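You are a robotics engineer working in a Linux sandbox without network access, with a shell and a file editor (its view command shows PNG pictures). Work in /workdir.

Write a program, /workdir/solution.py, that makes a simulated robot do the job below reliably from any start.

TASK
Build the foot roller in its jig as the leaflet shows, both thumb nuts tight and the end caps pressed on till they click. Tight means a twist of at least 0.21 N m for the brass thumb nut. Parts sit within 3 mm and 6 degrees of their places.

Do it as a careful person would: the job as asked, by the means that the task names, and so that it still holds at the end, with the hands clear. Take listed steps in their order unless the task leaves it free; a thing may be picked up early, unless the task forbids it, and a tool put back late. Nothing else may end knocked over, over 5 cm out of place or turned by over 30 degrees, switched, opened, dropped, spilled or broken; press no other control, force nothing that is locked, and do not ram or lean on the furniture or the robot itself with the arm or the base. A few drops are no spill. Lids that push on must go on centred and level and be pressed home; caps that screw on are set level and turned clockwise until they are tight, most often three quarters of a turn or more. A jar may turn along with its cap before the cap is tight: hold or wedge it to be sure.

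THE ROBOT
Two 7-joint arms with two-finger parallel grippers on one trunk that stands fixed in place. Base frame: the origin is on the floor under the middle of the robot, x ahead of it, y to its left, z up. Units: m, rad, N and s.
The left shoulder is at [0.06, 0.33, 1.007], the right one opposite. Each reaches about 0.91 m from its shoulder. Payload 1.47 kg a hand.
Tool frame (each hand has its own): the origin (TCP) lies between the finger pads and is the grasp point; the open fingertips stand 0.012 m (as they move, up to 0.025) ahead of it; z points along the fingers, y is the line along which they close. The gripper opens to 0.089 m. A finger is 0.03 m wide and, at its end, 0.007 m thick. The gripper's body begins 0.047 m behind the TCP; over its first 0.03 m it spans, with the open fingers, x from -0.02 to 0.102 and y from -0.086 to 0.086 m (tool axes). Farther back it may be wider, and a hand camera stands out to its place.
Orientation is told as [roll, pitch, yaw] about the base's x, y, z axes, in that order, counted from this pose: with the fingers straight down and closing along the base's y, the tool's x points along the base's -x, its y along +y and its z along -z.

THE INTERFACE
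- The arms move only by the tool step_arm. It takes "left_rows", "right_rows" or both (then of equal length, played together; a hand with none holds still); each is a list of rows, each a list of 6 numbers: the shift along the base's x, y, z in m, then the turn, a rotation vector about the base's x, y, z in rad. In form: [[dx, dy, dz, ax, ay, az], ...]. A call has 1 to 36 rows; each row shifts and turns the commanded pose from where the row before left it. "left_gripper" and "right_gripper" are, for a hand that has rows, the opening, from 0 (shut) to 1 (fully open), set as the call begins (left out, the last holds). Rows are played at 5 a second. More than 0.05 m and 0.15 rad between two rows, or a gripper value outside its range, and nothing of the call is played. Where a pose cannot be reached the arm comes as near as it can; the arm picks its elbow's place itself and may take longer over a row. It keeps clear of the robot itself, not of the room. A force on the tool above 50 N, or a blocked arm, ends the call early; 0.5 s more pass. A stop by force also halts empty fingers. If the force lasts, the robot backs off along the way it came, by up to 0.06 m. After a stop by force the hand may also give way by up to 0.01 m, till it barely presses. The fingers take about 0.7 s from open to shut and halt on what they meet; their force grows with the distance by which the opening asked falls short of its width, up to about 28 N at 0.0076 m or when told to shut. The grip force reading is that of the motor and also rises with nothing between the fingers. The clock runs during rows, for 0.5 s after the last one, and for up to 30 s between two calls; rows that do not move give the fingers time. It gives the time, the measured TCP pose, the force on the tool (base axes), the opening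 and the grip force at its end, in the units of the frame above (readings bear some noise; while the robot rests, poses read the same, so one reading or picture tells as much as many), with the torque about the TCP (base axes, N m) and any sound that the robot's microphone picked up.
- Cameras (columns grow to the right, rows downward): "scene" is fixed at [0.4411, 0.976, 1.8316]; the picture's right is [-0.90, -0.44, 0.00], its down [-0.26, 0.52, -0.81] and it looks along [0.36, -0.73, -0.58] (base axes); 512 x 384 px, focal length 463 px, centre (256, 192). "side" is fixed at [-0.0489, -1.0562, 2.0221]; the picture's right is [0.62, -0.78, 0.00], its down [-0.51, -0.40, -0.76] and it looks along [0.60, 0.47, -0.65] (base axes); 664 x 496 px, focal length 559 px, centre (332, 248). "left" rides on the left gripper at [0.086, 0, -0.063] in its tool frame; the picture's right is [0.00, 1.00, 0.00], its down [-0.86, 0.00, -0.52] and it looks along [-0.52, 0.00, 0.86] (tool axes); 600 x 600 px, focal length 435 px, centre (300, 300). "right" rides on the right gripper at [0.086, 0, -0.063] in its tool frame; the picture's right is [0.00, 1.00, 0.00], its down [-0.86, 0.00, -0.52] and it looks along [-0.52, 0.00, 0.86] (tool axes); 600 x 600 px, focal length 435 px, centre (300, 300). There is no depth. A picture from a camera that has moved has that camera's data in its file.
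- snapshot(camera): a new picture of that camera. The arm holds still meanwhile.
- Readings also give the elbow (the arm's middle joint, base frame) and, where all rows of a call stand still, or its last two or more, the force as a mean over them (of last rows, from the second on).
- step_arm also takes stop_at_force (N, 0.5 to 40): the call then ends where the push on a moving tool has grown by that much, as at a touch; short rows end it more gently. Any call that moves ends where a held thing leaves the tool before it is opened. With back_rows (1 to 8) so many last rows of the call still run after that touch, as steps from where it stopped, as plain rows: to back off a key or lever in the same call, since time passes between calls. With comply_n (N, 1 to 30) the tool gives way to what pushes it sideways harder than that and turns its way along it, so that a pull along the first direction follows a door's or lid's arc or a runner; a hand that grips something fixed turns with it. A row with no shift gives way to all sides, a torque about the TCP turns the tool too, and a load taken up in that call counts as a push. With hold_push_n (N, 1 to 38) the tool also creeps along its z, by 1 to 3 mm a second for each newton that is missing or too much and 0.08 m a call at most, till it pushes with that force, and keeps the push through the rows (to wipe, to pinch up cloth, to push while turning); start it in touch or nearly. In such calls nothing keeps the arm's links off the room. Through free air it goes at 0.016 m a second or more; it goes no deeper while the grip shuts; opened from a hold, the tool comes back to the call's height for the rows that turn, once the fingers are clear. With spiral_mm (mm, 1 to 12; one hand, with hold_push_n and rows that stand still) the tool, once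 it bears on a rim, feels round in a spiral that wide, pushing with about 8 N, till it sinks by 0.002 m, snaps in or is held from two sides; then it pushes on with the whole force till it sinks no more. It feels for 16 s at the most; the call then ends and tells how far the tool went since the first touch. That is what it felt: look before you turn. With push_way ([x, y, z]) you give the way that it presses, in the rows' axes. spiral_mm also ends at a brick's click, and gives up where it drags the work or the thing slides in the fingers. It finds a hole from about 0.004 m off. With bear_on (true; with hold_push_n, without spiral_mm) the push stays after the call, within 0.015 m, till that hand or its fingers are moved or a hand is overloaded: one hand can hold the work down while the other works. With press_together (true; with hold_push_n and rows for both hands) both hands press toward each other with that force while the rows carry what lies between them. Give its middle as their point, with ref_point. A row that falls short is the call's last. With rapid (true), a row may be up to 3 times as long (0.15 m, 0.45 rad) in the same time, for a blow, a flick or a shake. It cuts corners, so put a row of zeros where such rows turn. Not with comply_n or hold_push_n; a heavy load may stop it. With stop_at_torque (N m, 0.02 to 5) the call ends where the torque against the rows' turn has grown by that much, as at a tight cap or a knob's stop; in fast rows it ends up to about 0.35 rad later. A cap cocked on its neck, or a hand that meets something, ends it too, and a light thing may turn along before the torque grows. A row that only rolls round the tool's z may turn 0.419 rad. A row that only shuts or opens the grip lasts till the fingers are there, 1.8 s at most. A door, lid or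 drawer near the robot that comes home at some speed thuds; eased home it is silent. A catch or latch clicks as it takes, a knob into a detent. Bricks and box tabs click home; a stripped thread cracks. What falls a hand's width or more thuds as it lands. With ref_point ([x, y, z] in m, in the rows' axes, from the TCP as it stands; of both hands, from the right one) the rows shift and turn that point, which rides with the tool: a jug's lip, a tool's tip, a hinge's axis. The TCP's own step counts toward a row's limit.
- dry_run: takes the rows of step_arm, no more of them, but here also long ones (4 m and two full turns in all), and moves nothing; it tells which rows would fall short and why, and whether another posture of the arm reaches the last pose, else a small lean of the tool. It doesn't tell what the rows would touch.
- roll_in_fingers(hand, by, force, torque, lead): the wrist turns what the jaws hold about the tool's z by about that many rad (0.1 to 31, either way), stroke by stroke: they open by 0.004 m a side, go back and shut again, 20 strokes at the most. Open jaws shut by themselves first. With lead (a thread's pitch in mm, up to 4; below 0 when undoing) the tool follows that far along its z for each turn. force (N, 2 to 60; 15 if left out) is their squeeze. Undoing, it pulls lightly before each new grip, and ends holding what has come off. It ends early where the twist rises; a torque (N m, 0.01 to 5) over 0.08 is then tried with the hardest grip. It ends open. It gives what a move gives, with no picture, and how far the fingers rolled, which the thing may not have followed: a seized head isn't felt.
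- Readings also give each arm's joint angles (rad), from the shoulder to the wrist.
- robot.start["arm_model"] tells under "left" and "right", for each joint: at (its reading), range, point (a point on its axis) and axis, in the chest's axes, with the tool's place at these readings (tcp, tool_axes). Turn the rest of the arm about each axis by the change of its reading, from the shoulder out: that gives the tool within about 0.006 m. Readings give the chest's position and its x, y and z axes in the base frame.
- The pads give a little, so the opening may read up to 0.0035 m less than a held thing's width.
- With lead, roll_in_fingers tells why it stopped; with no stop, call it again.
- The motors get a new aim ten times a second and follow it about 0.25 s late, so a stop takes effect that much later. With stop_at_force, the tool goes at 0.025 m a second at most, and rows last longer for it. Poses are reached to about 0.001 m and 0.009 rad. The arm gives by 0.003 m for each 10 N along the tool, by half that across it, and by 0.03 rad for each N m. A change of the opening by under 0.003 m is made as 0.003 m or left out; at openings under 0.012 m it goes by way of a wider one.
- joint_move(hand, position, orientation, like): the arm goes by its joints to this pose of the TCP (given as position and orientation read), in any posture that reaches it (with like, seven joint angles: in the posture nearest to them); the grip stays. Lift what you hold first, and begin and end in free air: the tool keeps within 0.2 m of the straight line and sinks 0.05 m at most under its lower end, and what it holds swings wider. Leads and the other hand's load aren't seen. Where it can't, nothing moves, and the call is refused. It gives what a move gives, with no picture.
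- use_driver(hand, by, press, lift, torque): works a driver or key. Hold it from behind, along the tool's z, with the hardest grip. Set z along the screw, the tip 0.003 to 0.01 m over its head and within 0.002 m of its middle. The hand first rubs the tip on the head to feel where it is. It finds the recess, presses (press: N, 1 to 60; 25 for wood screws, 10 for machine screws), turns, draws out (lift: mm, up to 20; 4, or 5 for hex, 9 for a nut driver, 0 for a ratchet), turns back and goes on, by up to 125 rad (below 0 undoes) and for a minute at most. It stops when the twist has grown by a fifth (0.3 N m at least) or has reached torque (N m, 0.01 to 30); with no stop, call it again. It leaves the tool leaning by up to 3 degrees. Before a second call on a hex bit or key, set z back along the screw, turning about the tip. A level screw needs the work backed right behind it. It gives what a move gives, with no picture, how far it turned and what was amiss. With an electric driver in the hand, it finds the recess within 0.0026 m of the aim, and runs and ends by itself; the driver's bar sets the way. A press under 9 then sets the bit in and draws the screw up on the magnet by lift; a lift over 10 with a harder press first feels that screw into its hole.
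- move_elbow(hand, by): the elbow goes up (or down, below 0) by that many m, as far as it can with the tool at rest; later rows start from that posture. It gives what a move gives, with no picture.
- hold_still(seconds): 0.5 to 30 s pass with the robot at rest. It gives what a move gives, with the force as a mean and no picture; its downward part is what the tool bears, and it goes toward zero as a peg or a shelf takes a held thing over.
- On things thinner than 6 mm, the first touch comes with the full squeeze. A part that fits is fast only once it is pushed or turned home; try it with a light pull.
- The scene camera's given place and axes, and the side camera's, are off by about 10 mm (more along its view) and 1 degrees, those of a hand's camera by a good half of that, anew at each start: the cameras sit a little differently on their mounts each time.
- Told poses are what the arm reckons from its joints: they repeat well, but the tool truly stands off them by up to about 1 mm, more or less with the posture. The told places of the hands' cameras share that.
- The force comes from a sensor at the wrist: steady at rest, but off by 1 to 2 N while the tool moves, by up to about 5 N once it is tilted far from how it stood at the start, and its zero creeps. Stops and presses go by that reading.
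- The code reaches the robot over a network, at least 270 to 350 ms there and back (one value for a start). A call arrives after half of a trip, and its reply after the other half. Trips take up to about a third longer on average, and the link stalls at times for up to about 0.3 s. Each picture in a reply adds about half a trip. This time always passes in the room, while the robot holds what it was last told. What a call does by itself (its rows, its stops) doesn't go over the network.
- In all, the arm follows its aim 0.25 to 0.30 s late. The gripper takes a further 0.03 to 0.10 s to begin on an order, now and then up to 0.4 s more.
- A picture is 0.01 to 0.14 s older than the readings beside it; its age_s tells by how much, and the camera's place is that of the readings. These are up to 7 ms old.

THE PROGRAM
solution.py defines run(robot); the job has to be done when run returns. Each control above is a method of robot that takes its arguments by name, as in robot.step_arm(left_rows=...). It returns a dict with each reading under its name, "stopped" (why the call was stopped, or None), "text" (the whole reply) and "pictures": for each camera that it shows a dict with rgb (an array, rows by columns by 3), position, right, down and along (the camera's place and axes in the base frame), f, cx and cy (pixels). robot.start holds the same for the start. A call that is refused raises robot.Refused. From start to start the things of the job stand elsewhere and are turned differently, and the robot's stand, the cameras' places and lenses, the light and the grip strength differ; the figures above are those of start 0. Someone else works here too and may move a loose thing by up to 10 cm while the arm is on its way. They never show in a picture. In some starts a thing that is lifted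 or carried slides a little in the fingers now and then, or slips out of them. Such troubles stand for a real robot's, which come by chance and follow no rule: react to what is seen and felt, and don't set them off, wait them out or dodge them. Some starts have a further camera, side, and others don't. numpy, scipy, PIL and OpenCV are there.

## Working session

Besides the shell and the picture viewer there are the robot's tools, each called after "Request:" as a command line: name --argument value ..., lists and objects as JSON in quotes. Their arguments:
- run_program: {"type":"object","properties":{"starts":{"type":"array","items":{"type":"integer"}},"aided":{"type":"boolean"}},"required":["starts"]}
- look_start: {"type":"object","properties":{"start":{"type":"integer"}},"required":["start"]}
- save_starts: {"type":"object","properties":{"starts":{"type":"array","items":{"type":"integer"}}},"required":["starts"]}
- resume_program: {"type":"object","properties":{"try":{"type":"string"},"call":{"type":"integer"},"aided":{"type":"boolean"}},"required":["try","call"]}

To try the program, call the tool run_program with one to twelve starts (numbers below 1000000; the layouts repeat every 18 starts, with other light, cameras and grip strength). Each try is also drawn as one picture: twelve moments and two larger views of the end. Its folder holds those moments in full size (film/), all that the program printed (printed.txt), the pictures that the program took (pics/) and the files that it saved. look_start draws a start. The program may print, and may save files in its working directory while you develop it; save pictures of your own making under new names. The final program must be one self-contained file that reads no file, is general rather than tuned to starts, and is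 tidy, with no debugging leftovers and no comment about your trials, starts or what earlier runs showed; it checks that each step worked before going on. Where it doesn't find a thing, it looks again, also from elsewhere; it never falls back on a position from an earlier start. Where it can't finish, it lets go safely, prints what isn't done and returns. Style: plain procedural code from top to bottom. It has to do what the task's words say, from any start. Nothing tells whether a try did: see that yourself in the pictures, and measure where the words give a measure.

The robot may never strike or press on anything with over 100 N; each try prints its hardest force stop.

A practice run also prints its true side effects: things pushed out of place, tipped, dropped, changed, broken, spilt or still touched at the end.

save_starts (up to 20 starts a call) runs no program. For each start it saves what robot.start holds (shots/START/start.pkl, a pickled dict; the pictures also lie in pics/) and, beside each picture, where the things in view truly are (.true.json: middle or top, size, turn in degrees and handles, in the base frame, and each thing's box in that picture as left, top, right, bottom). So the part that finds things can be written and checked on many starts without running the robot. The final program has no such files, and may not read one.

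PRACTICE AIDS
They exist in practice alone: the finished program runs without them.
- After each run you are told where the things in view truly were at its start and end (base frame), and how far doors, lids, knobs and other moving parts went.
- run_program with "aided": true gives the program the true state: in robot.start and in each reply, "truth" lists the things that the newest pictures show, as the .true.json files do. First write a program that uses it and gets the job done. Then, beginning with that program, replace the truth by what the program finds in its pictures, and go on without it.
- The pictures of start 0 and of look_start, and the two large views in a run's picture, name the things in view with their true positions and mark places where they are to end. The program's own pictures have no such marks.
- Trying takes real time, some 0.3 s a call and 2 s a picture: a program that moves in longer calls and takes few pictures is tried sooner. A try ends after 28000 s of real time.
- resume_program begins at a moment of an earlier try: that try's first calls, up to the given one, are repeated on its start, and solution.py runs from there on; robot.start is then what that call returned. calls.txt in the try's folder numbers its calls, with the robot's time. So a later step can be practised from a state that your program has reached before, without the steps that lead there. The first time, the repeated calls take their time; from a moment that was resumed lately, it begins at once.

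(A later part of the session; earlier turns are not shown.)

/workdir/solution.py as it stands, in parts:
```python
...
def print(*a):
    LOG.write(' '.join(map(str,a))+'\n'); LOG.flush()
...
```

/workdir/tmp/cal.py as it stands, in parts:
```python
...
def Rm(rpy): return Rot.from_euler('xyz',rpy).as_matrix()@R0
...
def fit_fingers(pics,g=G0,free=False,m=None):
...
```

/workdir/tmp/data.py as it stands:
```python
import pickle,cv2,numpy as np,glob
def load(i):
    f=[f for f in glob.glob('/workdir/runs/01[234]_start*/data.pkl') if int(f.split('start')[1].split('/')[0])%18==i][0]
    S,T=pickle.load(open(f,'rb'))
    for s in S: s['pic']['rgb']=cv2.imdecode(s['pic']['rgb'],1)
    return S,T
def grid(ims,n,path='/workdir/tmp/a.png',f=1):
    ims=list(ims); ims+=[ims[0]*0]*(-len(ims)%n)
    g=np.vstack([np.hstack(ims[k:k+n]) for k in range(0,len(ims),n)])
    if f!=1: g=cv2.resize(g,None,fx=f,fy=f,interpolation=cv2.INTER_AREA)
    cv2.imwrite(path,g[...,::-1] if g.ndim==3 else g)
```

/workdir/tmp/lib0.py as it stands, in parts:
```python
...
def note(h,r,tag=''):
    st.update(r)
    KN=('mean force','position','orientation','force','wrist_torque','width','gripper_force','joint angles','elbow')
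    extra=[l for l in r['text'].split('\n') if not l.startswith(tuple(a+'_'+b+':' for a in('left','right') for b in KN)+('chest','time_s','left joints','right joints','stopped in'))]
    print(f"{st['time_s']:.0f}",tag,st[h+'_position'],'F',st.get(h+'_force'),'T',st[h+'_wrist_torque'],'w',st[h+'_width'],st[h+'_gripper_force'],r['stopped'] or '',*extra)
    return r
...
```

View /workdir/tmp/a.png

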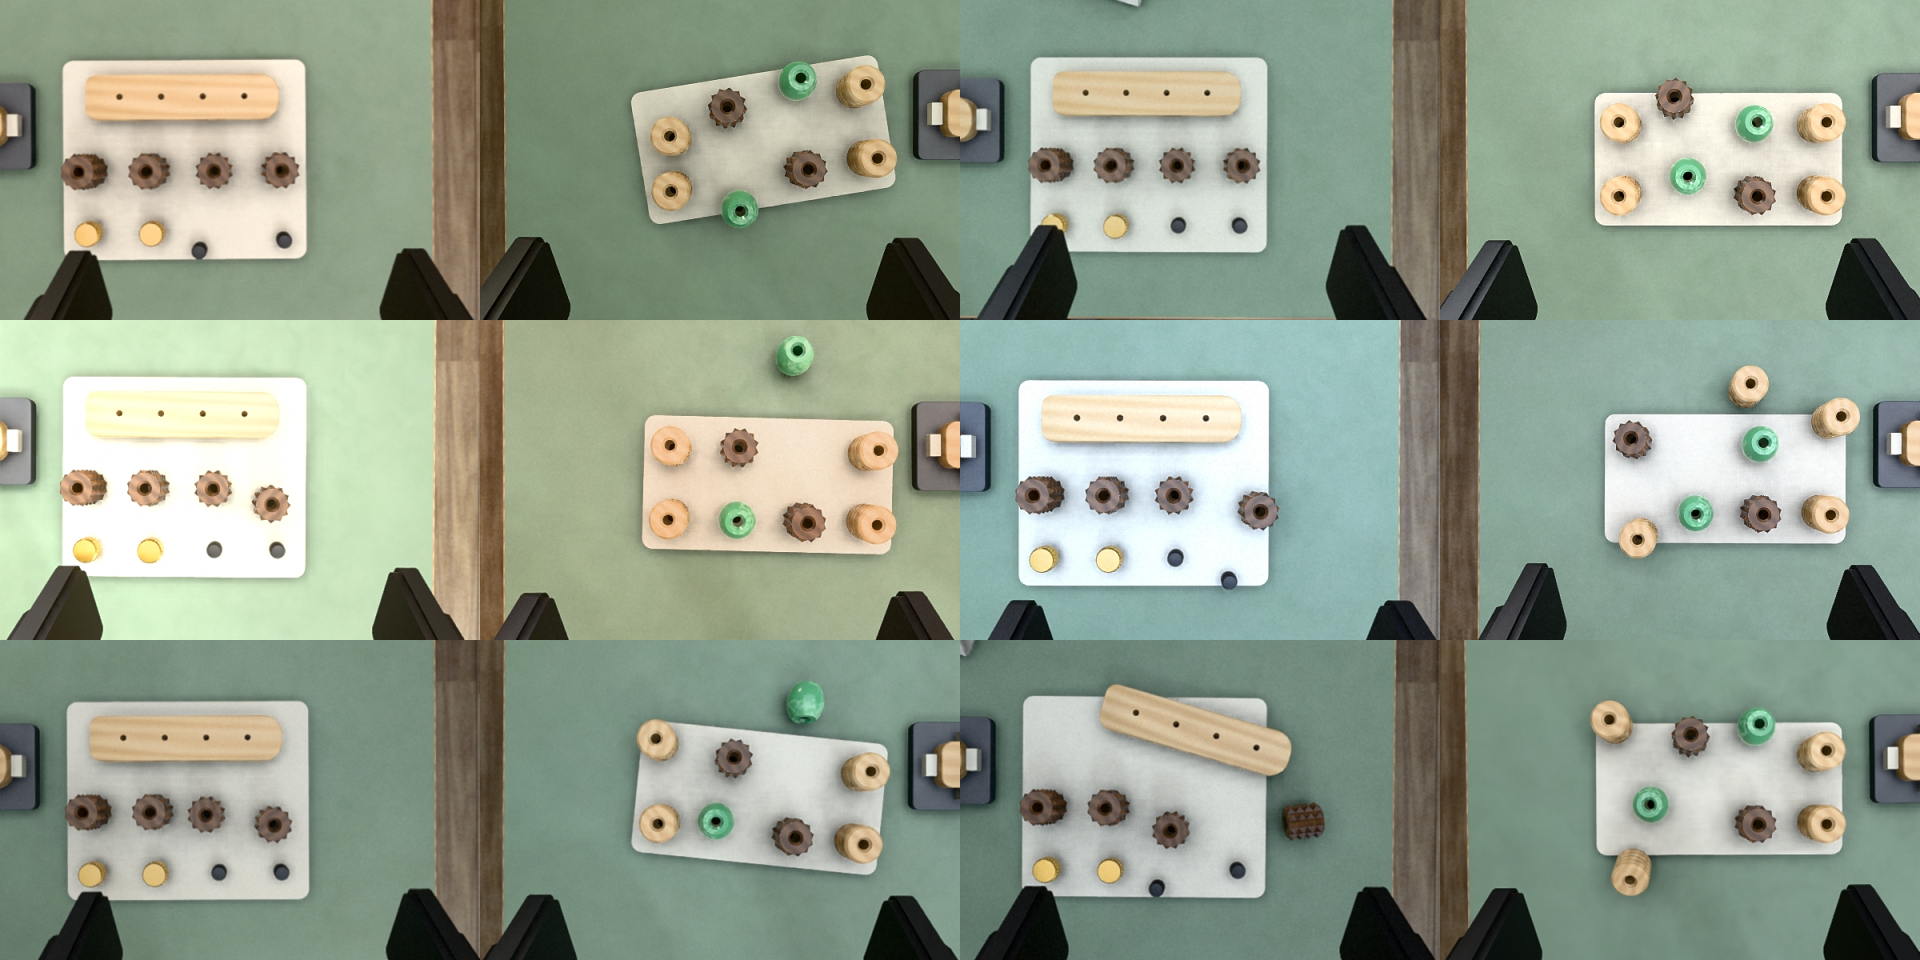

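```bash
cd /workdir && python3 - <<'E'
import sys; sys.path.insert(0,'tmp')
from data import *
np.set_printoptions(precision=2,suppress=True,linewidth=200)
def proj(p,P):
    q=(P-p['position'])@np.c_[p['right'],p['down'],p['along']]; return q[...,:2]/q[...,2:]*p['f']+299.5
for i in range(18):
    S,T=load(i)
    for h in ('right','left'):
        sv=[s for s in S if s['tag']=='survey' and s['hand']==h]
        im=np.vstack([s['pic']['rgb'][::4,::4].reshape(-1,3) for s in sv]).astype(float)+1
        m=(im[:,1]/im[:,0]>1.06)&(im[:,1]>60); tb=np.median(im[m],0)
        out={}
        for s in S:
            if s['hand']!=h or s['tag'][0]!='high': continue
            n,c=s['tag'][1:]; p=s['pic']
            t=[t for t in s['truth'] if t['name']==n]
            if not t: continue
            t=min(t,key=lambda t:np.linalg.norm(np.subtract(t['centre'],c)))
            a=np.linspace(0,6.28,40); r=.3*t['size'][1]
            u=proj(p,np.array(t['centre'])+np.c_[r*np.cos(a),r*np.sin(a),0*a+t['size'][2]/2]).astype(int)
            out[n[:4]]=np.median(p['rgb'][u[:,1],u[:,0]],0)/tb
            if 'nut' in n or 'ribb' in n:
                u=proj(p,np.array(t['centre'])+np.c_[.035*np.cos(a),.035*np.sin(a),0*a-.01]).astype(int)
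                out['tray']=np.percentile(p['rgb'][u[:,1],u[:,0]],85,axis=0)/tb
        print(i,h[0],'f %.0f'%sv[0]['pic']['f'],' '.join(k+str(v) for k,v in sorted(out.items())))
E
```

```text
0 r f 435 blac[0.43 0.37 0.44] bras[1.73 1.22 0.76] side[1.69 1.24 1.11] stud[0.84 0.59 0.59] tray[1.74 1.48 1.63]
0 l f 435 jade[0.76 1.12 0.93] ribb[1.54 1.11 0.97] stud[0.77 0.52 0.51] tray[1.46 1.24 1.33]
1 r f 435 blac[0.56 0.48 0.57] bras[1.85 1.32 0.9 ] side[1.77 1.31 1.18] stud[0.86 0.6  0.58] tray[1.68 1.42 1.58]
1 l f 435 jade[0.9  1.21 1.04] ribb[1.97 1.45 1.33] stud[0.88 0.61 0.6 ] tray[1.86 1.58 1.75]
2 r f 435 blac[0.52 0.47 0.55] bras[1.59 1.14 0.75] side[1.6  1.19 1.08] stud[0.81 0.56 0.54] tray[1.6  1.36 1.48]
2 l f 435 jade[0.9  1.18 1.06] ribb[1.49 1.1  0.98] stud[0.82 0.58 0.58] tray[1.48 1.26 1.36]
3 r f 435 blac[1.11 0.94 1.02] bras[1.76 1.24 0.87] side[1.76 1.3  1.17] stud[0.91 0.64 0.64] tray[1.72 1.45 1.58]
3 l f 435 jade[0.82 1.12 0.96] ribb[1.63 1.18 1.05] stud[0.88 0.65 0.67] tray[1.64 1.38 1.49]
4 r f 435 blac[0.65 0.57 0.67] bras[1.46 1.   0.55] side[1.58 1.15 1.03] stud[0.86 0.6  0.61] tray[1.77 1.48 1.61]
4 l f 435 jade[0.78 1.08 0.94] ribb[1.6  1.18 1.03] stud[0.79 0.55 0.56] tray[1.51 1.27 1.36]
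5 r f 435 blac[0.6  0.54 0.64] bras[1.84 1.28 0.76] side[2.04 1.5  1.35] stud[1.06 0.73 0.72] tray[1.89 1.59 1.72]
5 l f 435 jade[0.65 0.92 0.76] ribb[1.57 1.13 0.97] stud[0.8  0.57 0.58] tray[1.6  1.33 1.43]
6 r f 435 blac[0.54 0.47 0.56] bras[1.56 1.15 0.89] side[1.53 1.16 1.07] stud[0.97 0.67 0.67] tray[1.55 1.32 1.44]
6 l f 435 jade[0.75 0.98 0.88] ribb[1.54 1.12 0.99] stud[0.73 0.5  0.48] tray[1.57 1.34 1.43]
7 r f 435 blac[0.56 0.48 0.55] bras[1.25 1.06 0.93] side[1.25 1.1  1.07] stud[1.08 0.77 0.73] tray[1.25 1.11 1.32]
7 l f 435 jade[0.82 1.07 0.93] ribb[1.45 1.06 0.94] stud[0.88 0.64 0.63] tray[1.46 1.23 1.33]
8 r f 435 blac[0.6  0.54 0.66] bras[1.76 1.27 0.84] side[1.77 1.32 1.19] stud[1.  0.7 0.7] tray[1.77 1.44 1.63]
8 l f 435 jade[0.79 1.14 0.96] ribb[1.64 1.2  1.07] stud[0.95 0.68 0.69] tray[1.56 1.31 1.39]
9 r f 435 blac[1.29 1.09 1.19] bras[1.17 0.92 0.59] side[1.62 1.19 1.06] stud[0.77 0.55 0.56] tray[1.46 1.23 1.32]
9 l f 435 jade[0.75 1.01 0.86] ribb[1.52 1.1  0.97] stud[0.79 0.57 0.61] tray[0.93 0.94 0.93]
10 r f 435 blac[1.3  1.1  1.19] bras[1.63 1.13 0.75] side[1.69 1.24 1.09] stud[0.86 0.6  0.59] tray[1.8  1.5  1.63]
10 l f 435 jade[0.6  0.9  0.72] ribb[1.63 1.16 1.04] stud[0.82 0.59 0.58] tray[1.59 1.34 1.46]
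11 r f 435 blac[0.54 0.47 0.57] bras[1.76 1.24 0.79] side[1.59 1.17 1.03] stud[0.88 0.61 0.6 ] tray[1.72 1.45 1.59]
11 l f 435 jade[0.67 1.03 0.84] ribb[1.77 1.29 1.14] stud[0.83 0.57 0.57] tray[1.73 1.44 1.55]
12 r f 435 blac[1.62 1.36 1.51] bras[1.52 1.24 1.  ] side[1.68 1.24 1.12] stud[0.96 0.7  0.69] tray[1.75 1.47 1.63]
12 l f 435 jade[0.65 0.99 0.79] ribb[1.62 1.18 1.04] stud[0.84 0.61 0.62] tray[0.95 0.97 0.96]
13 r f 435 blac[0.57 0.49 0.58] bras[1.43 1.05 0.86] side[1.46 1.11 1.05] stud[0.83 0.62 0.64] tray[1.43 1.23 1.34]
13 l f 435 jade[0.65 0.86 0.7 ] ribb[1.53 1.19 1.06] stud[0.81 0.6  0.61] tray[1.54 1.4  1.51]
14 r f 435 blac[0.44 0.4  0.53] bras[1.99 1.36 0.79] side[1.8  1.29 1.13] stud[1.07 0.71 0.7 ] tray[1.99 1.66 1.82]
14 l f 435 jade[0.86 1.16 0.98] ribb[1.76 1.23 1.09] stud[0.91 0.62 0.62] tray[1.56 1.29 1.39]
15 r f 435 blac[0.6  0.53 0.63] bras[1.26 0.92 0.58] side[1.62 1.2  1.1 ] stud[0.77 0.54 0.51] tray[1.54 1.31 1.43]
15 l f 435 jade[0.72 1.08 0.87] ribb[1.64 1.18 1.05] stud[0.8  0.57 0.57] tray[1.59 1.34 1.45]
16 r f 435 blac[0.76 0.65 0.71] bras[1.59 1.13 0.81] side[1.62 1.2  1.08] stud[0.78 0.54 0.54] tray[1.58 1.35 1.47]
16 l f 435 jade[0.85 1.22 1.04] ribb[1.72 1.25 1.11] stud[0.85 0.61 0.61] tray[1.64 1.38 1.5 ]
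17 r f 435 blac[0.55 0.47 0.55] bras[1.59 1.19 0.78] side[1.77 1.28 1.16] stud[0.96 0.66 0.62] tray[1.9  1.6  1.78]
17 l f 435 jade[0.73 1.07 0.92] ribb[1.64 1.21 1.1 ] stud[0.9  0.6  0.56] tray[1.58 1.34 1.48]
```

```bash
cd /workdir && python3 - <<'E'
import sys; sys.path.insert(0,'tmp')
from data import *
from cal import *
np.set_printoptions(precision=2,suppress=True,linewidth=200)
for i in range(0,18,2):
    S,T=load(i)
    for h in ('right','left'):
        a=[]
        for s in S:
            if s['hand']!=h: continue
            p=s['pic']; R=Rm(s['rpy'])
            a.append(np.r_[R.T@(p['position']-s['tcp'])*1000,Rot.from_matrix(CAMR.T@R.T@np.c_[p['right'],p['down'],p['along']]).as_rotvec()*1000])
        a=np.array(a)
        sv=[s for s in S if s['hand']==h and s['width']>.088 and s['tag']!='leaflet'][:4]
        m,_,r,_=fit_fingers([(np.max([s['pic']['rgb'] for s in sv],0),.0889)],np.array([.0157,.0068,.0073,.0139,-.0015,-.0147,-.0027]))
        print(i,h[0],a.mean(0),a.std(0),p['f'],p['cx'],'|',m[:3]*1000,np.degrees(m[3:6]),'%.2f %.2f'%(m[6],np.median(abs(r))))
E
```

```text
0 r [ 87.     0.28 -63.91  -0.09   0.14   0.79] [0.32 0.28 0.35 0.97 1.45 1.31] 435.0 300.0 | [ 3.08 -1.9  -0.6 ] [0.47 0.04 0.32] 0.06 0.11
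0 l [ 85.36   0.94 -63.8    0.5   -0.24  -0.02] [0.35 0.16 0.24 1.26 0.54 0.58] 435.0 300.0 | [-7.3   0.84  6.98] [-0.14 -0.18 -0.08] 0.38 0.08
2 r [ 87.1    0.17 -64.23   0.32  -0.96  -0.76] [0.24 0.29 0.21 0.73 0.64 1.19] 435.0 300.0 | [  2.01   2.7  -12.09] [ 0.77 -0.53 -0.12] 0.15 0.13
2 l [ 85.29   0.95 -63.6    0.01  -1.12  -1.03] [0.25 0.25 0.21 0.5  0.52 0.89] 435.0 300.0 | [-1.42 -2.69  0.38] [0.11 0.62 0.34] 0.10 0.09
4 r [ 87.3    0.2  -64.04   0.32  -0.82  -0.82] [0.35 0.38 0.18 0.79 0.75 0.75] 435.0 300.0 | [  3.11   0.62 -10.34] [ 0.21 -0.49  0.04] 0.15 0.13
4 l [ 85.22   0.67 -63.85   0.4   -0.13  -1.73] [0.4  0.31 0.21 0.53 0.55 0.73] 435.0 300.0 | [-4.96 -0.47  5.03] [-0.05  0.09  0.29] 0.38 0.06
6 r [ 87.08   0.2  -64.01  -0.64   0.96   0.4 ] [0.29 0.53 0.28 1.27 1.33 1.24] 435.0 300.0 | [-0.14  0.32 -1.35] [0.02 0.18 0.33] 0.27 0.10
6 l [ 85.41   0.88 -63.73  -0.55   1.47  -0.02] [0.3  0.26 0.14 0.5  0.49 0.52] 435.0 300.0 | [ 7.75 -1.09 15.65] [-7.26  0.11 -5.94] 1.73 0.42
8 r [ 87.     0.33 -63.97   2.2    0.83   0.4 ] [0.26 0.37 0.23 0.92 1.05 0.66] 435.0 300.0 | [-2.05 -0.18 -1.15] [-0.2  -0.15 -0.33] 0.14 0.10
8 l [ 85.21   0.87 -63.6    2.47   1.02   0.8 ] [0.17 0.42 0.16 1.09 1.07 0.89] 435.0 300.0 | [-11.43  -2.78  12.89] [ 0.29  0.39 -0.39] 0.05 0.07
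10 r [ 86.97   0.21 -64.07  -0.52   1.93  -0.6 ] [0.34 0.47 0.32 2.47 1.29 0.77] 435.0 300.0 | [ 4.27 -4.23 -2.19] [ 0.76 -0.08  0.52] 0.06 0.11
10 l [ 85.38   0.99 -63.73  -0.44   1.87  -0.51] [0.33 0.36 0.28 1.08 0.85 0.78] 435.0 300.0 | [-1.22 -1.59  5.9 ] [ 0.43  0.58 -0.33] 0.10 0.09
12 r [ 87.05   0.23 -63.94  -1.14  -1.55  -1.41] [0.2  0.27 0.14 0.81 0.57 0.83] 435.0 300.0 | [-3.41  0.53  0.54] [-1.06 -1.6   3.75] 1.10 0.25
12 l [ 85.32   0.95 -63.67  -1.04  -2.33  -1.77] [0.2  0.22 0.14 0.63 0.63 0.72] 435.0 300.0 | [ 6.21  1.59 -1.32] [0.14 0.32 0.53] 0.24 0.10
14 r [ 87.09   0.22 -64.07   1.21  -0.4    0.88] [0.21 0.2  0.25 0.93 0.57 0.75] 435.0 300.0 | [ 1.46 -1.43  0.6 ] [ 0.18 -0.04 -0.16] 0.08 0.09
14 l [ 85.19   1.01 -63.59   1.07  -0.58   0.17] [0.27 0.36 0.27 0.91 0.5  0.8 ] 435.0 300.0 | [-1.55 -0.6   3.7 ] [0.14 0.08 0.59] 0.20 0.07
16 r [ 87.17   0.19 -63.9   -1.05   0.81  -0.1 ] [0.23 0.47 0.32 2.23 1.39 0.69] 435.0 300.0 | [-3.52  0.03 -1.14] [-0.47 -0.5   0.32] -0.09 0.10
16 l [ 85.37   0.89 -63.62  -0.23   0.38  -0.05] [0.12 0.22 0.26 0.86 0.44 0.93] 435.0 300.0 | [-3.96 -2.69 -0.45] [ 0.88  0.48 -0.23] 0.21 0.09
```

```bash
cd /workdir
python3 - <<'E'
import sys; sys.path.insert(0,'tmp')
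from data import *
def proj(p,P):
    q=(P-p['position'])@np.c_[p['right'],p['down'],p['along']]; return q[...,:2]/q[...,2:]*p['f']+299.5
def crop(p,c,r=.036,n=260):
    u=proj(p,np.array(c)); d=np.linalg.norm(p['position']-c); k=n/2/(r/d*435)
    return cv2.warpAffine(p['rgb'],np.array([[k,0,n/2-k*u[0]],[0,k,n/2-k*u[1]]]),(n,n),flags=cv2.INTER_CUBIC)
ims=[]
for i in (3,8,14,5,11,16):
    S,T=load(i); odd={s['tag'][1:] for s in S if s['tag'][0]=='oblique'}
    for o in sorted(odd)[:1]: ims+=[crop(s['pic'],o[1]) for s in S if s['tag'][1:]==o]
for i in (1,7,14):
    S,T=load(i)
    ims+=[crop(s['pic'],s['tag'][2]) for s in S if s['tag'][0]=='low' and s['tag'][1][:3] in('bra','bla','rib','stu')][:4]
grid(ims,8,f=.9)
E
```

```text
(no output)
```

View /workdir/tmp/a.png

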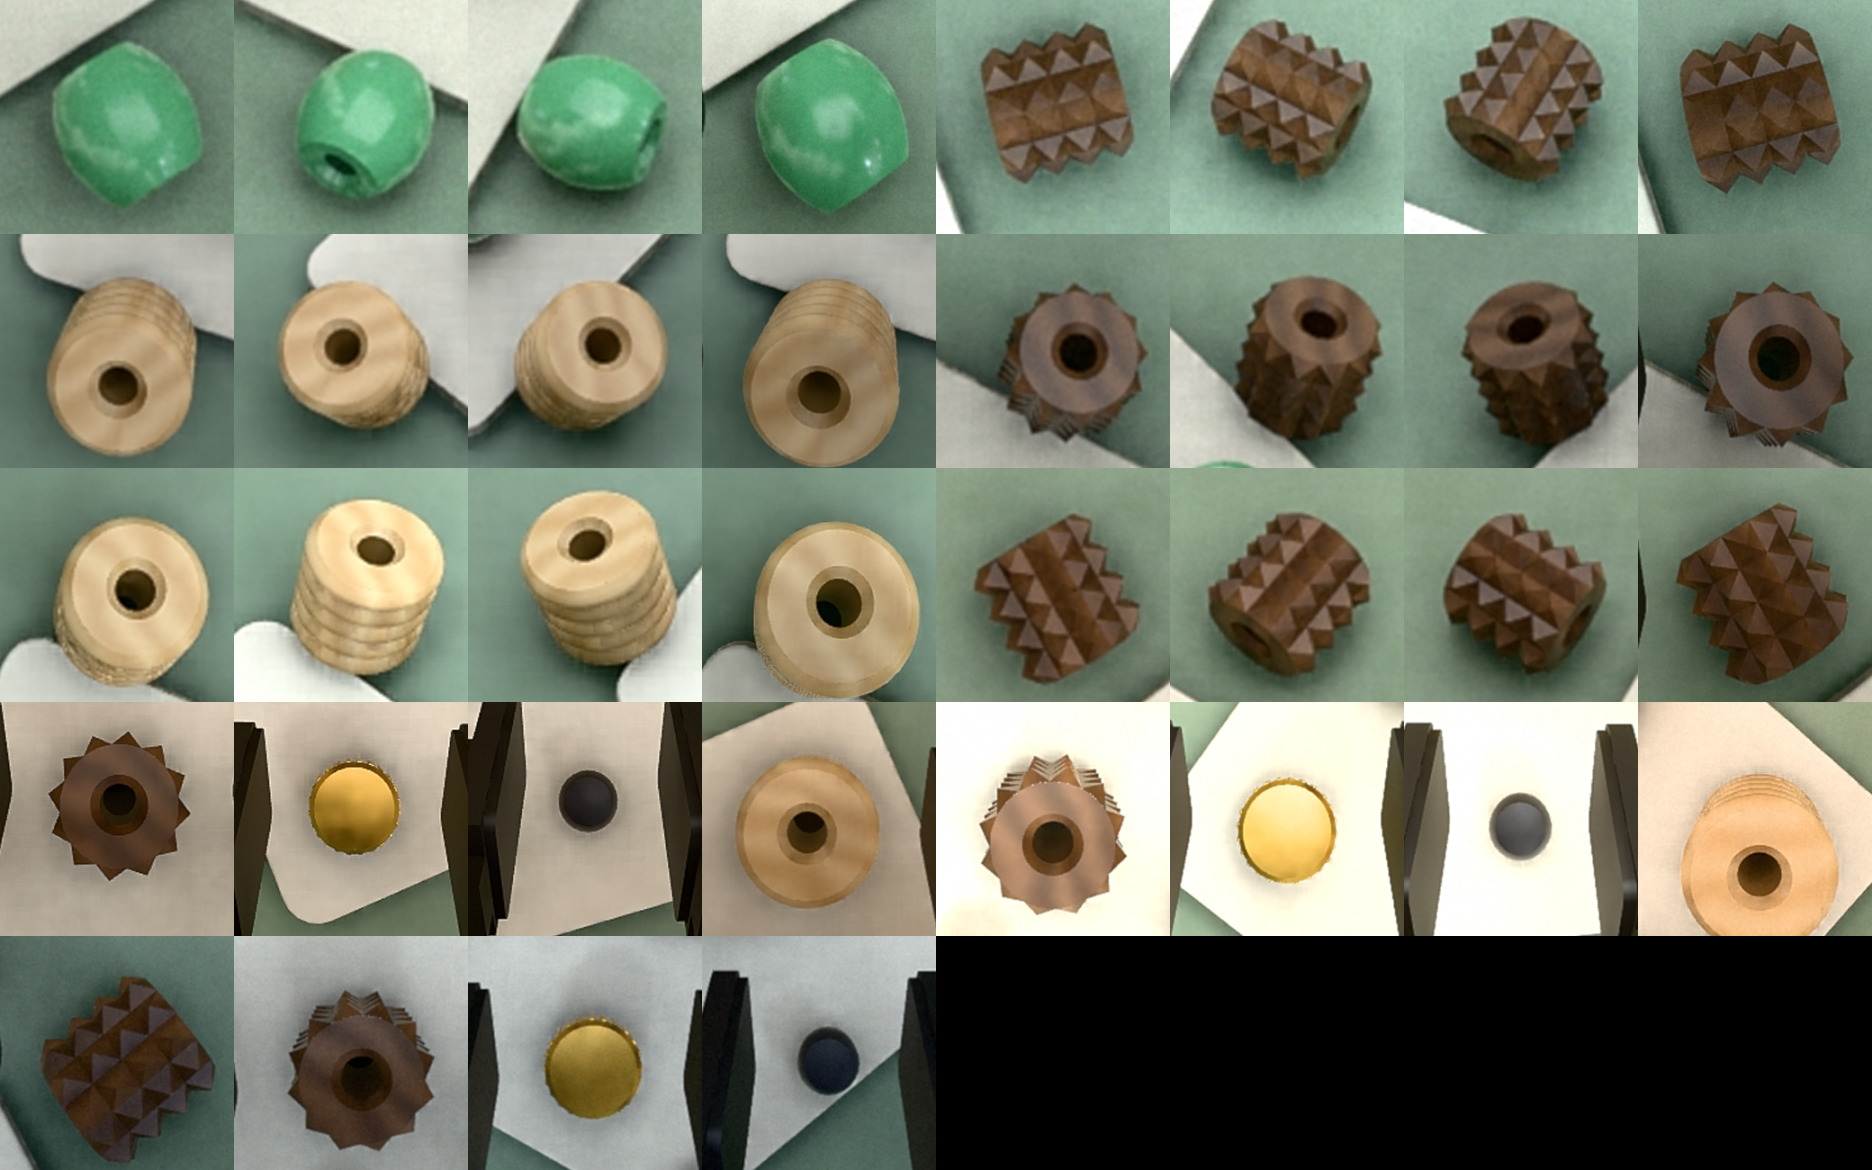

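```bash
cd /workdir && mkdir -p src && cat > src/a_base.py <<'E'
"""Builds the foot roller: three layers of rollers, the side bar, two thumb nuts, two end caps.

Each part is found and measured with the hand cameras, picked up, measured again in the hand,
put in its place under force control and checked there. Units: m, rad, N; base frame unless noted.
"""
import cv2
import numpy as np
from scipy.ndimage import gaussian_filter1d, map_coordinates
from scipy.optimize import least_squares
from scipy.spatial.transform import Rotation

# ---------------------------------------------------------------- the robot and the kit

UP = np.array([0.0, 0.0, 1.0])
SIDE = {"left": 1, "right": -1}
TOOL_DOWN = np.diag([-1.0, 1.0, -1.0])
FULL_OPENING = 0.089
CAMERA_AT = np.array([0.086, 0.0, -0.063])
CAMERA_PITCH = 0.5435
CAMERA_AXES = np.array([[0, -np.cos(CAMERA_PITCH), -np.sin(CAMERA_PITCH)],
                        [1, 0, 0],
                        [0, -np.sin(CAMERA_PITCH), np.cos(CAMERA_PITCH)]])

TABLE_Z, TRAY_Z, PLATE_Z, BASE_Z, BAR_TOP_Z = 0.740, 0.749, 0.750, 0.768, 0.901
ROD_OFFSETS = (0.069, 0.023, -0.023, -0.069)
TIP_Z = (0.912, 0.9095, 0.9095, 0.912)

state = {}


# ---------------------------------------------------------------- geometry

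def turn(vector):
    return Rotation.from_rotvec(vector).as_matrix()


def pose(position, axes=np.eye(3)):
    result = np.eye(4)
    result[:3, :3], result[:3, 3] = axes, position
    return result


def shifted(frame, by):
    return pose(frame[:3, 3] + by, frame[:3, :3])


def apply(frame, points):
    return points @ frame[:3, :3].T + frame[:3, 3]


def unit(vectors):
    return vectors / np.linalg.norm(vectors, axis=-1, keepdims=True)


def lean(heading, tilt):
    """Tool axes with the fingers tilted from straight down toward a heading, camera on that side."""
    return Rotation.from_euler("ZYZ", [heading, -tilt, np.pi]).as_matrix() @ TOOL_DOWN


def ring(radius, z, count=36):
    angles = np.linspace(0, 2 * np.pi, count, endpoint=False)
    return np.c_[radius * np.cos(angles), radius * np.sin(angles), np.full(count, z)]


def fingertip_z(opening):
    """How far the fingertips stand ahead of the TCP; the fingers swing on 55 mm links."""
    return np.sqrt(0.055 ** 2 - (opening / 2 - 0.009) ** 2) - 0.0299

E
cat > src/b_cam.py <<'E'

# ---------------------------------------------------------------- hand cameras

def project(camera, focal, points):
    seen = (points - camera[:3, 3]) @ camera[:3, :3]
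    return seen[..., :2] / np.maximum(seen[..., 2:], 1e-3) * focal + 299.5


def sample(image, pixels):
    return map_coordinates(image, [pixels[..., 1], pixels[..., 0]], order=1, mode="nearest")


def steps_along(image, pixels, normals, reach):
    """Offsets along each normal, and how steeply the image rises there."""
    offsets = np.arange(-reach - 3, reach + 3.1, 0.5)
    profiles = sample(image, pixels[:, None] + offsets[:, None] * normals[:, None])
    return offsets[6:-6], 2 * gaussian_filter1d(profiles, 2, axis=1, order=1)[:, 6:-6]


def peaks(offsets, scores):
    """Where each row of scores is highest, to a fraction of a step, and how high."""
    best = np.clip(scores.argmax(1), 1, len(offsets) - 2)
    before, top, after = (scores[np.arange(len(scores)), best + k] for k in (-1, 0, 1))
    fraction = np.clip(0.5 * (before - after) / np.minimum(before - 2 * top + after, -1e-9), -1, 1)
    return offsets[best] + 0.5 * fraction, top


def finger_outline():
    """Points on the outline of the open fingers, and a step along it from each (tool frame)."""
    lines = [((0.0157, 0.0035, -0.0027), (0.0157, 0.0065, -0.0027), 8),
             ((0.0157, 0.0068, -0.004), (0.0157, 0.0068, -0.015), 16),
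             ((0.0073, 0.0139, -0.023), (0.0073, 0.0139, -0.034), 16),
             ((-0.011, 0, -0.0015), (0.011, 0, -0.0015), 24),
             ((-0.0147, 0, -0.030), (-0.0147, 0, -0.007), 24)]
    points = np.vstack([np.linspace(a, b, n) for a, b, n in lines])
    points += [0, FULL_OPENING / 2, fingertip_z(FULL_OPENING)]
    steps = np.vstack([np.tile(unit(np.subtract(b, a)), (n, 1)) for a, b, n in lines]) * 1e-4
    return np.vstack([points, points * [1, -1, 1]]), np.vstack([steps, steps * [-1, 1, -1]])


def calibrate(pictures):
    """From pictures of the table past the open fingers: the camera's true mount and the table's colour."""
    colours = np.vstack([p["rgb"][::4, ::4].reshape(-1, 3) for p in pictures]).astype(float)
    greenness = (2 * colours[:, 1] - colours[:, 0] - colours[:, 2]) / (colours.sum(1) + 150)
    low, high = np.percentile(greenness, [60, 92])
    table = np.median(colours[(greenness >= low) & (greenness <= high)], axis=0)

    grey = np.percentile([p["rgb"].mean(2) for p in pictures], 65, axis=0) / table.mean()
    grey, focal = np.minimum(grey, 0.8), pictures[0]["f"]
    points, steps = finger_outline()

    def mount(error):
        return pose(CAMERA_AT + CAMERA_AXES @ error[:3], CAMERA_AXES @ turn(error[3:6]))

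    def outline(error):
        pixels = project(mount(error), focal, points)
        along = unit(project(mount(error), focal, points + steps) - pixels)
        return pixels, along[:, ::-1] * [1, -1]

    def contrast(error):
        pixels, normals = outline(error)
        return np.mean(sample(grey, pixels + 5 * normals) - sample(grey, pixels - 5 * normals))

    lateral = np.arange(-0.012, 0.0121, 0.0015)
    error = max((np.array([x, y, z, 0, 0, 0, 0]) for x in lateral for y in lateral
                 for z in np.arange(-0.024, 0.025, 0.004)), key=contrast)
    for reach in (10, 6, 3, 2, 2):
        pixels, normals = outline(error)
        offsets, strength = peaks(*steps_along(grey, pixels, normals, reach))
        edges = pixels + offsets[:, None] * normals
        good = (strength > 0.03) & (pixels.min(1) > 6) & (pixels.max(1) < 593)

        def misfit(trial):
            apart = ((project(mount(trial), focal, points) - edges) * normals).sum(1) + trial[6]
            return np.r_[apart[good], trial[3:6] / 0.03, trial[6] / 0.5]

        error = least_squares(misfit, error, loss="soft_l1", f_scale=reach / 10, x_scale="jac").x
    return mount(error), table, np.mean(np.abs(misfit(error)) < 0.7) * good.mean()

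E
cat > tmp/t_cal.py <<'E'
import sys,time; sys.path.insert(0,'tmp')
from data import *
exec(open('src/a_base.py').read()+open('src/b_cam.py').read())
np.set_printoptions(precision=2,suppress=True,linewidth=200)
out={}
for i in range(18):
    S,T=load(i)
    for h in ('right','left'):
        sv=[s['pic'] for s in S if s['hand']==h and s['tag'] in('first','survey')]
        t=time.time(); M,tb,q=calibrate(sv); out[i,h]=(M,tb)
        print(i,h[0],CAMERA_AXES.T@(M[:3,3]-CAMERA_AT)*1000,np.degrees(Rotation.from_matrix(CAMERA_AXES.T@M[:3,:3]).as_rotvec()),tb,'%.2f %.1fs'%(q,time.time()-t))
pickle.dump(out,open('tmp/cal.pkl','wb'))
E
python3 tmp/t_cal.py
```

```text
0 r [-2.08 -2.62 -2.16] [0.36 0.12 0.33] [141. 158. 133.] 0.77 0.4s
0 l [0.76 2.67 9.61] [-0.1  -0.16 -0.11] [124. 146. 120.] 0.76 0.3s
1 r [ -0.49   3.51 -12.43] [ 0.77 -0.35 -0.52] [133. 147. 120.] 0.97 0.3s
1 l [ 4.28 -0.92 -5.13] [ 0.2  -0.13  0.46] [116. 127. 101.] 0.90 0.3s
2 r [  2.81   4.66 -11.59] [ 0.89 -0.58 -0.12] [150. 175. 148.] 0.97 0.3s
2 l [-2.77  0.94  0.94] [0.1  0.65 0.33] [144. 168. 142.] 0.81 0.3s
3 r [-4.46 -1.99  6.96] [ 0.   -0.47 -0.06] [140. 167. 141.] 0.69 0.3s
3 l [-2.38  1.84  2.87] [ 0.62  0.11 -0.1 ] [129. 157. 134.] 0.78 0.3s
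4 r [  0.68   3.03 -10.78] [ 0.44 -0.51  0.05] [118. 146. 130.] 0.95 0.3s
4 l [-0.51  1.75  6.69] [0.03 0.11 0.29] [158. 183. 160.] 0.76 0.3s
5 r [1.76 3.46 6.92] [ 0.22 -0.06 -0.53] [137. 166. 142.] 0.78 0.3s
5 l [-1.79 -0.56  5.22] [ 0.4  -0.45  0.19] [132. 157. 136.] 0.74 0.3s
6 r [ 0.21  0.59 -1.15] [-0.06  0.23  0.33] [143. 166. 142.] 0.82 0.3s
6 l [ 5.77  0.91 -4.73] [-0.2   0.76 -0.01] [156. 176. 146.] 0.90 0.3s
7 r [ 1.41 -1.66 -1.1 ] [ 0.32 -0.37 -0.26] [201. 227. 189.] 0.78 0.3s
7 l [-0.82 -5.4   9.11] [0.47 0.12 0.22] [168. 180. 146.] 0.63 0.3s
8 r [-0.3   1.89  0.15] [-0.42 -0.1  -0.35] [147. 180. 158.] 0.82 0.3s
8 l [-2.71  3.24 16.81] [ 0.42  0.35 -0.39] [142. 171. 146.] 0.61 0.3s
9 r [-3.05 -7.77  9.24] [ 0.32  0.1  -0.12] [146. 185. 180.] 0.56 0.3s
9 l [-5.3  -1.59 -5.21] [ 0.43 -0.27 -0.27] [142. 170. 158.] 0.86 0.3s
10 r [-4.06 -2.09 -4.41] [ 1.08 -0.16  0.55] [116. 139. 122.] 0.86 0.3s
10 l [-1.41 -1.95  5.51] [ 0.52  0.5  -0.3 ] [130. 157. 140.] 0.73 0.3s
11 r [-0.25  2.97  0.34] [0.32 0.02 0.11] [136. 156. 122.] 0.80 0.3s
11 l [-1.47 -1.13 14.  ] [-0.25 -0.08 -0.73] [127. 155. 135.] 0.64 0.3s
12 r [-7.36  7.46 -3.12] [0.37 0.14 0.04] [128. 150. 127.] 0.89 0.3s
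12 l [ 1.39 -4.3  -4.64] [0.37 0.4  0.5 ] [123. 169. 153.] 0.84 0.3s
13 r [-3.82  0.32  5.64] [-0.4  -0.25  0.02] [167. 192. 164.] 0.76 0.3s
13 l [-5.06  4.18  5.45] [0.29 0.22 0.09] [164. 177. 146.] 0.78 0.3s
14 r [-1.29 -1.54 -0.4 ] [ 0.25 -0.1  -0.11] [ 99. 123. 111.] 0.77 0.3s
14 l [-0.58 -0.53  3.79] [0.21 0.07 0.58] [119. 144. 128.] 0.76 0.3s
15 r [ 3.17 -0.41 -2.53] [ 0.56  0.43 -0.32] [152. 179. 156.] 0.82 0.3s
15 l [-2.83  0.08  5.67] [0.33 0.2  0.32] [136. 159. 137.] 0.75 0.3s
16 r [0.11 3.08 0.93] [-0.73 -0.54  0.34] [149. 174. 148.] 0.76 0.3s
16 l [-2.95  3.67  1.5 ] [ 0.94  0.59 -0.27] [142. 162. 136.] 0.80 0.3s
17 r [ 5.96 -4.23 -6.09] [ 0.26 -0.2  -0.16] [137. 152. 119.] 0.88 0.3s
17 l [-1.1   0.54  2.51] [-0.02  0.09 -0.76] [134. 155. 120.] 0.77 0.3s
```

```bash
cd /workdir && cat > tmp/t_col.py <<'E'
import sys,time; sys.path.insert(0,'tmp')
from data import *
exec(open('src/a_base.py').read()+open('src/b_cam.py').read())
cal=pickle.load(open('tmp/cal.pkl','rb'))
def camera(p,M): return pose(p['position'],np.c_[p['right'],p['down'],p['along']])@np.linalg.inv(pose(CAMERA_AT,CAMERA_AXES))@M
D={}
rng=np.random.default_rng(0)
for i in range(18):
    S,T=load(i)
    for s in S:
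        if s['tag'][0] not in('high','low','oblique'): continue
        p=s['pic']; M,tb=cal[i,s['hand']]; C=camera(p,M)
        n,c=s['tag'][1:]
        t=[t for t in s['truth'] if t['name']==n]
        if not t: continue
        t=min(t,key=lambda t:np.linalg.norm(np.subtract(t['centre'],c))); c=np.array(t['centre'])
        u=project(C,435,c); d=np.linalg.norm(C[:3,3]-c); r=t['size'][1]/2*435/d
        Y,X=np.mgrid[:600,:600]; rr=np.hypot(X-u[0],Y-u[1])/r
        if 'roller' in n and t['tilt']<5: ub=project(C,435,c+UP*.019); ok=np.hypot(X-ub[0],Y-ub[1])>.33*r
        else: ok=True
        im=cv2.GaussianBlur(p['rgb'].astype('f'),(0,0),1)
        def add(k,m):
            px=im[m]
            if len(px): D.setdefault(k,[]).append(np.c_[px[rng.integers(len(px),size=150)],np.tile(tb,(150,1))])
        add(n[:4],(rr<.85)&ok)
        if 'bar' not in n and s['tag'][0]!='low': add('bg',(rr>1.5)&(rr<1.9))
pickle.dump(D,open('tmp/col.pkl','wb'))
im=np.full((700,1400,3),255,np.uint8)
cols=dict(bg=(150,150,150),ribb=(220,170,60),side=(255,120,0),stud=(120,50,20),jade=(0,170,0),bras=(255,0,255),blac=(0,0,0))
for k,c in cols.items():
    A=np.vstack(D[k]); L=np.log((A[:,:3]+4)/(A[:,3:]+4)); a=L[:,0]-L[:,1]; b=L[:,2]-L[:,1]; l=L[:,1]
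    for x,y,z in zip(a,b,l):
        cv2.circle(im,(int(350+x*300),int(250-y*300)),0,c,-1); cv2.circle(im,(int(1050+x*300),int(120-z*200)),0,c,-1)
for v in np.arange(-1,1.1,.5):
    cv2.line(im,(int(350+v*300),0),(int(350+v*300),700),(200,200,255)); cv2.line(im,(0,int(250-v*300)),(700,int(250-v*300)),(200,200,255))
    cv2.line(im,(int(1050+v*300),0),(int(1050+v*300),700),(200,200,255)); cv2.line(im,(700,int(120-(v-.5)*200)),(1400,int(120-(v-.5)*200)),(200,200,255))
grid([im],1)
E
python3 tmp/t_col.py
```

```text
(no output)
```

View /workdir/tmp/a.png

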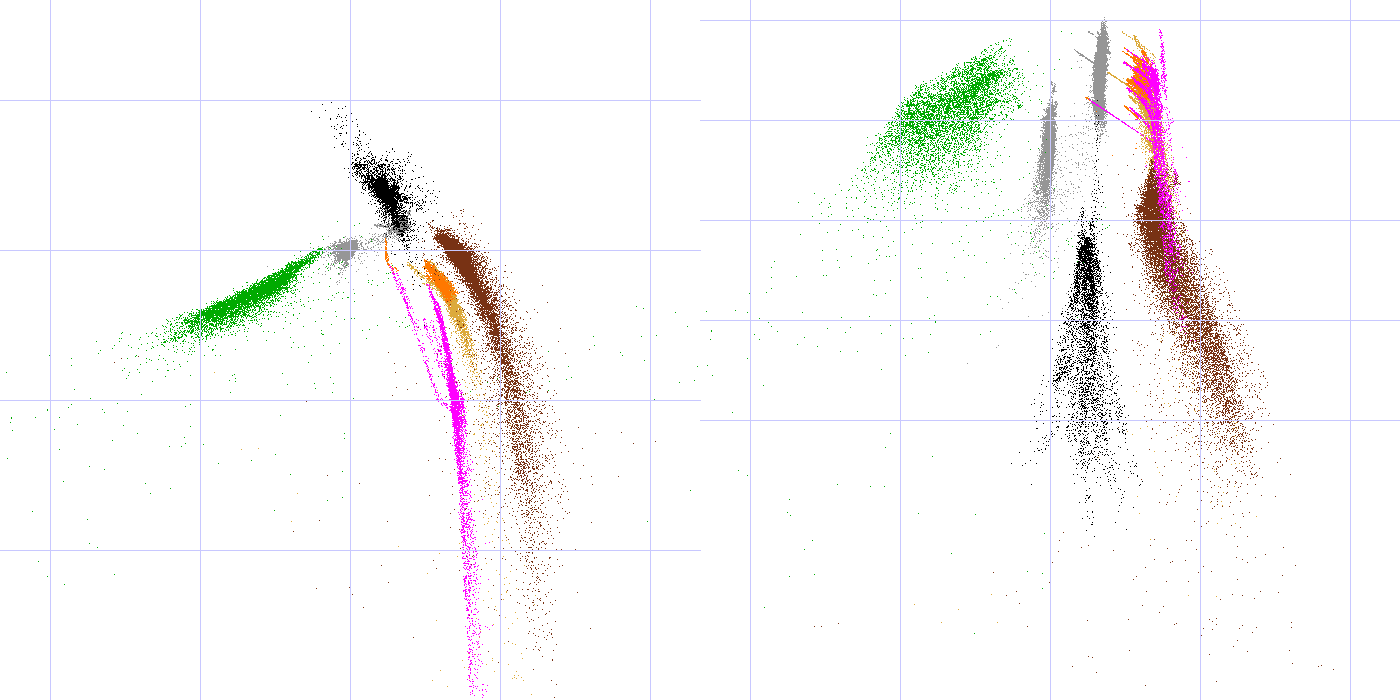

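```bash
cd /workdir && python3 - <<'E'
import pickle,numpy as np
np.set_printoptions(precision=2,suppress=True,linewidth=200)
D=pickle.load(open('tmp/col.pkl','rb'))
for k in D:
    A=np.vstack(D[k]); A=A[A[:,:3].max(1)<250]; r=A[:,:3]/A[:,3:]
    sets=[(k,r)] if k!='bg' else [('table',r[abs(np.log(r[:,0]/r[:,1]))<.07]),('tray',r[abs(np.log(r[:,0]/r[:,1])-.17)<.05])]
    for n,r in sets:
        o=np.argsort(r[:,1]); N=len(o)
        print(n,*[np.median(r[o[max(0,int(N*(q-.008))):int(N*(q+.008))]],0) for q in (.01,.05,.2,.5,.8,.99)])
E
```

```text
stud [0.25 0.14 0.03] [0.4  0.21 0.08] [0.54 0.32 0.22] [0.73 0.48 0.45] [0.88 0.61 0.61] [1.08 0.76 0.74]
table [0.52 0.54 0.52] [0.63 0.64 0.63] [0.75 0.76 0.75] [0.86 0.86 0.86] [0.96 0.96 0.97] [1.13 1.13 1.14]
tray [1.17 0.99 1.06] [1.26 1.06 1.15] [1.37 1.16 1.25] [1.5  1.27 1.38] [1.63 1.38 1.5 ] [1.88 1.56 1.71]
bras [0.61 0.4  0.08] [0.77 0.51 0.12] [1.07 0.73 0.31] [1.47 1.04 0.66] [1.73 1.22 0.75] [2.1  1.43 0.85]
blac [0.17 0.14 0.18] [0.2  0.18 0.23] [0.28 0.25 0.3 ] [0.43 0.38 0.45] [0.54 0.48 0.57] [0.8  0.69 0.75]
side [1.16 0.86 0.8 ] [1.37 1.04 0.97] [1.58 1.15 1.02] [1.64 1.2  1.07] [1.73 1.26 1.12] [1.94 1.4  1.28]
ribb [0.37 0.21 0.04] [0.85 0.56 0.37] [1.26 0.88 0.73] [1.51 1.1  0.96] [1.67 1.21 1.08] [1.96 1.44 1.31]
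jade [0.11 0.32 0.17] [0.4  0.68 0.51] [0.57 0.88 0.7 ] [0.71 1.03 0.86] [0.9  1.18 1.04] [1.14 1.38 1.29]
```

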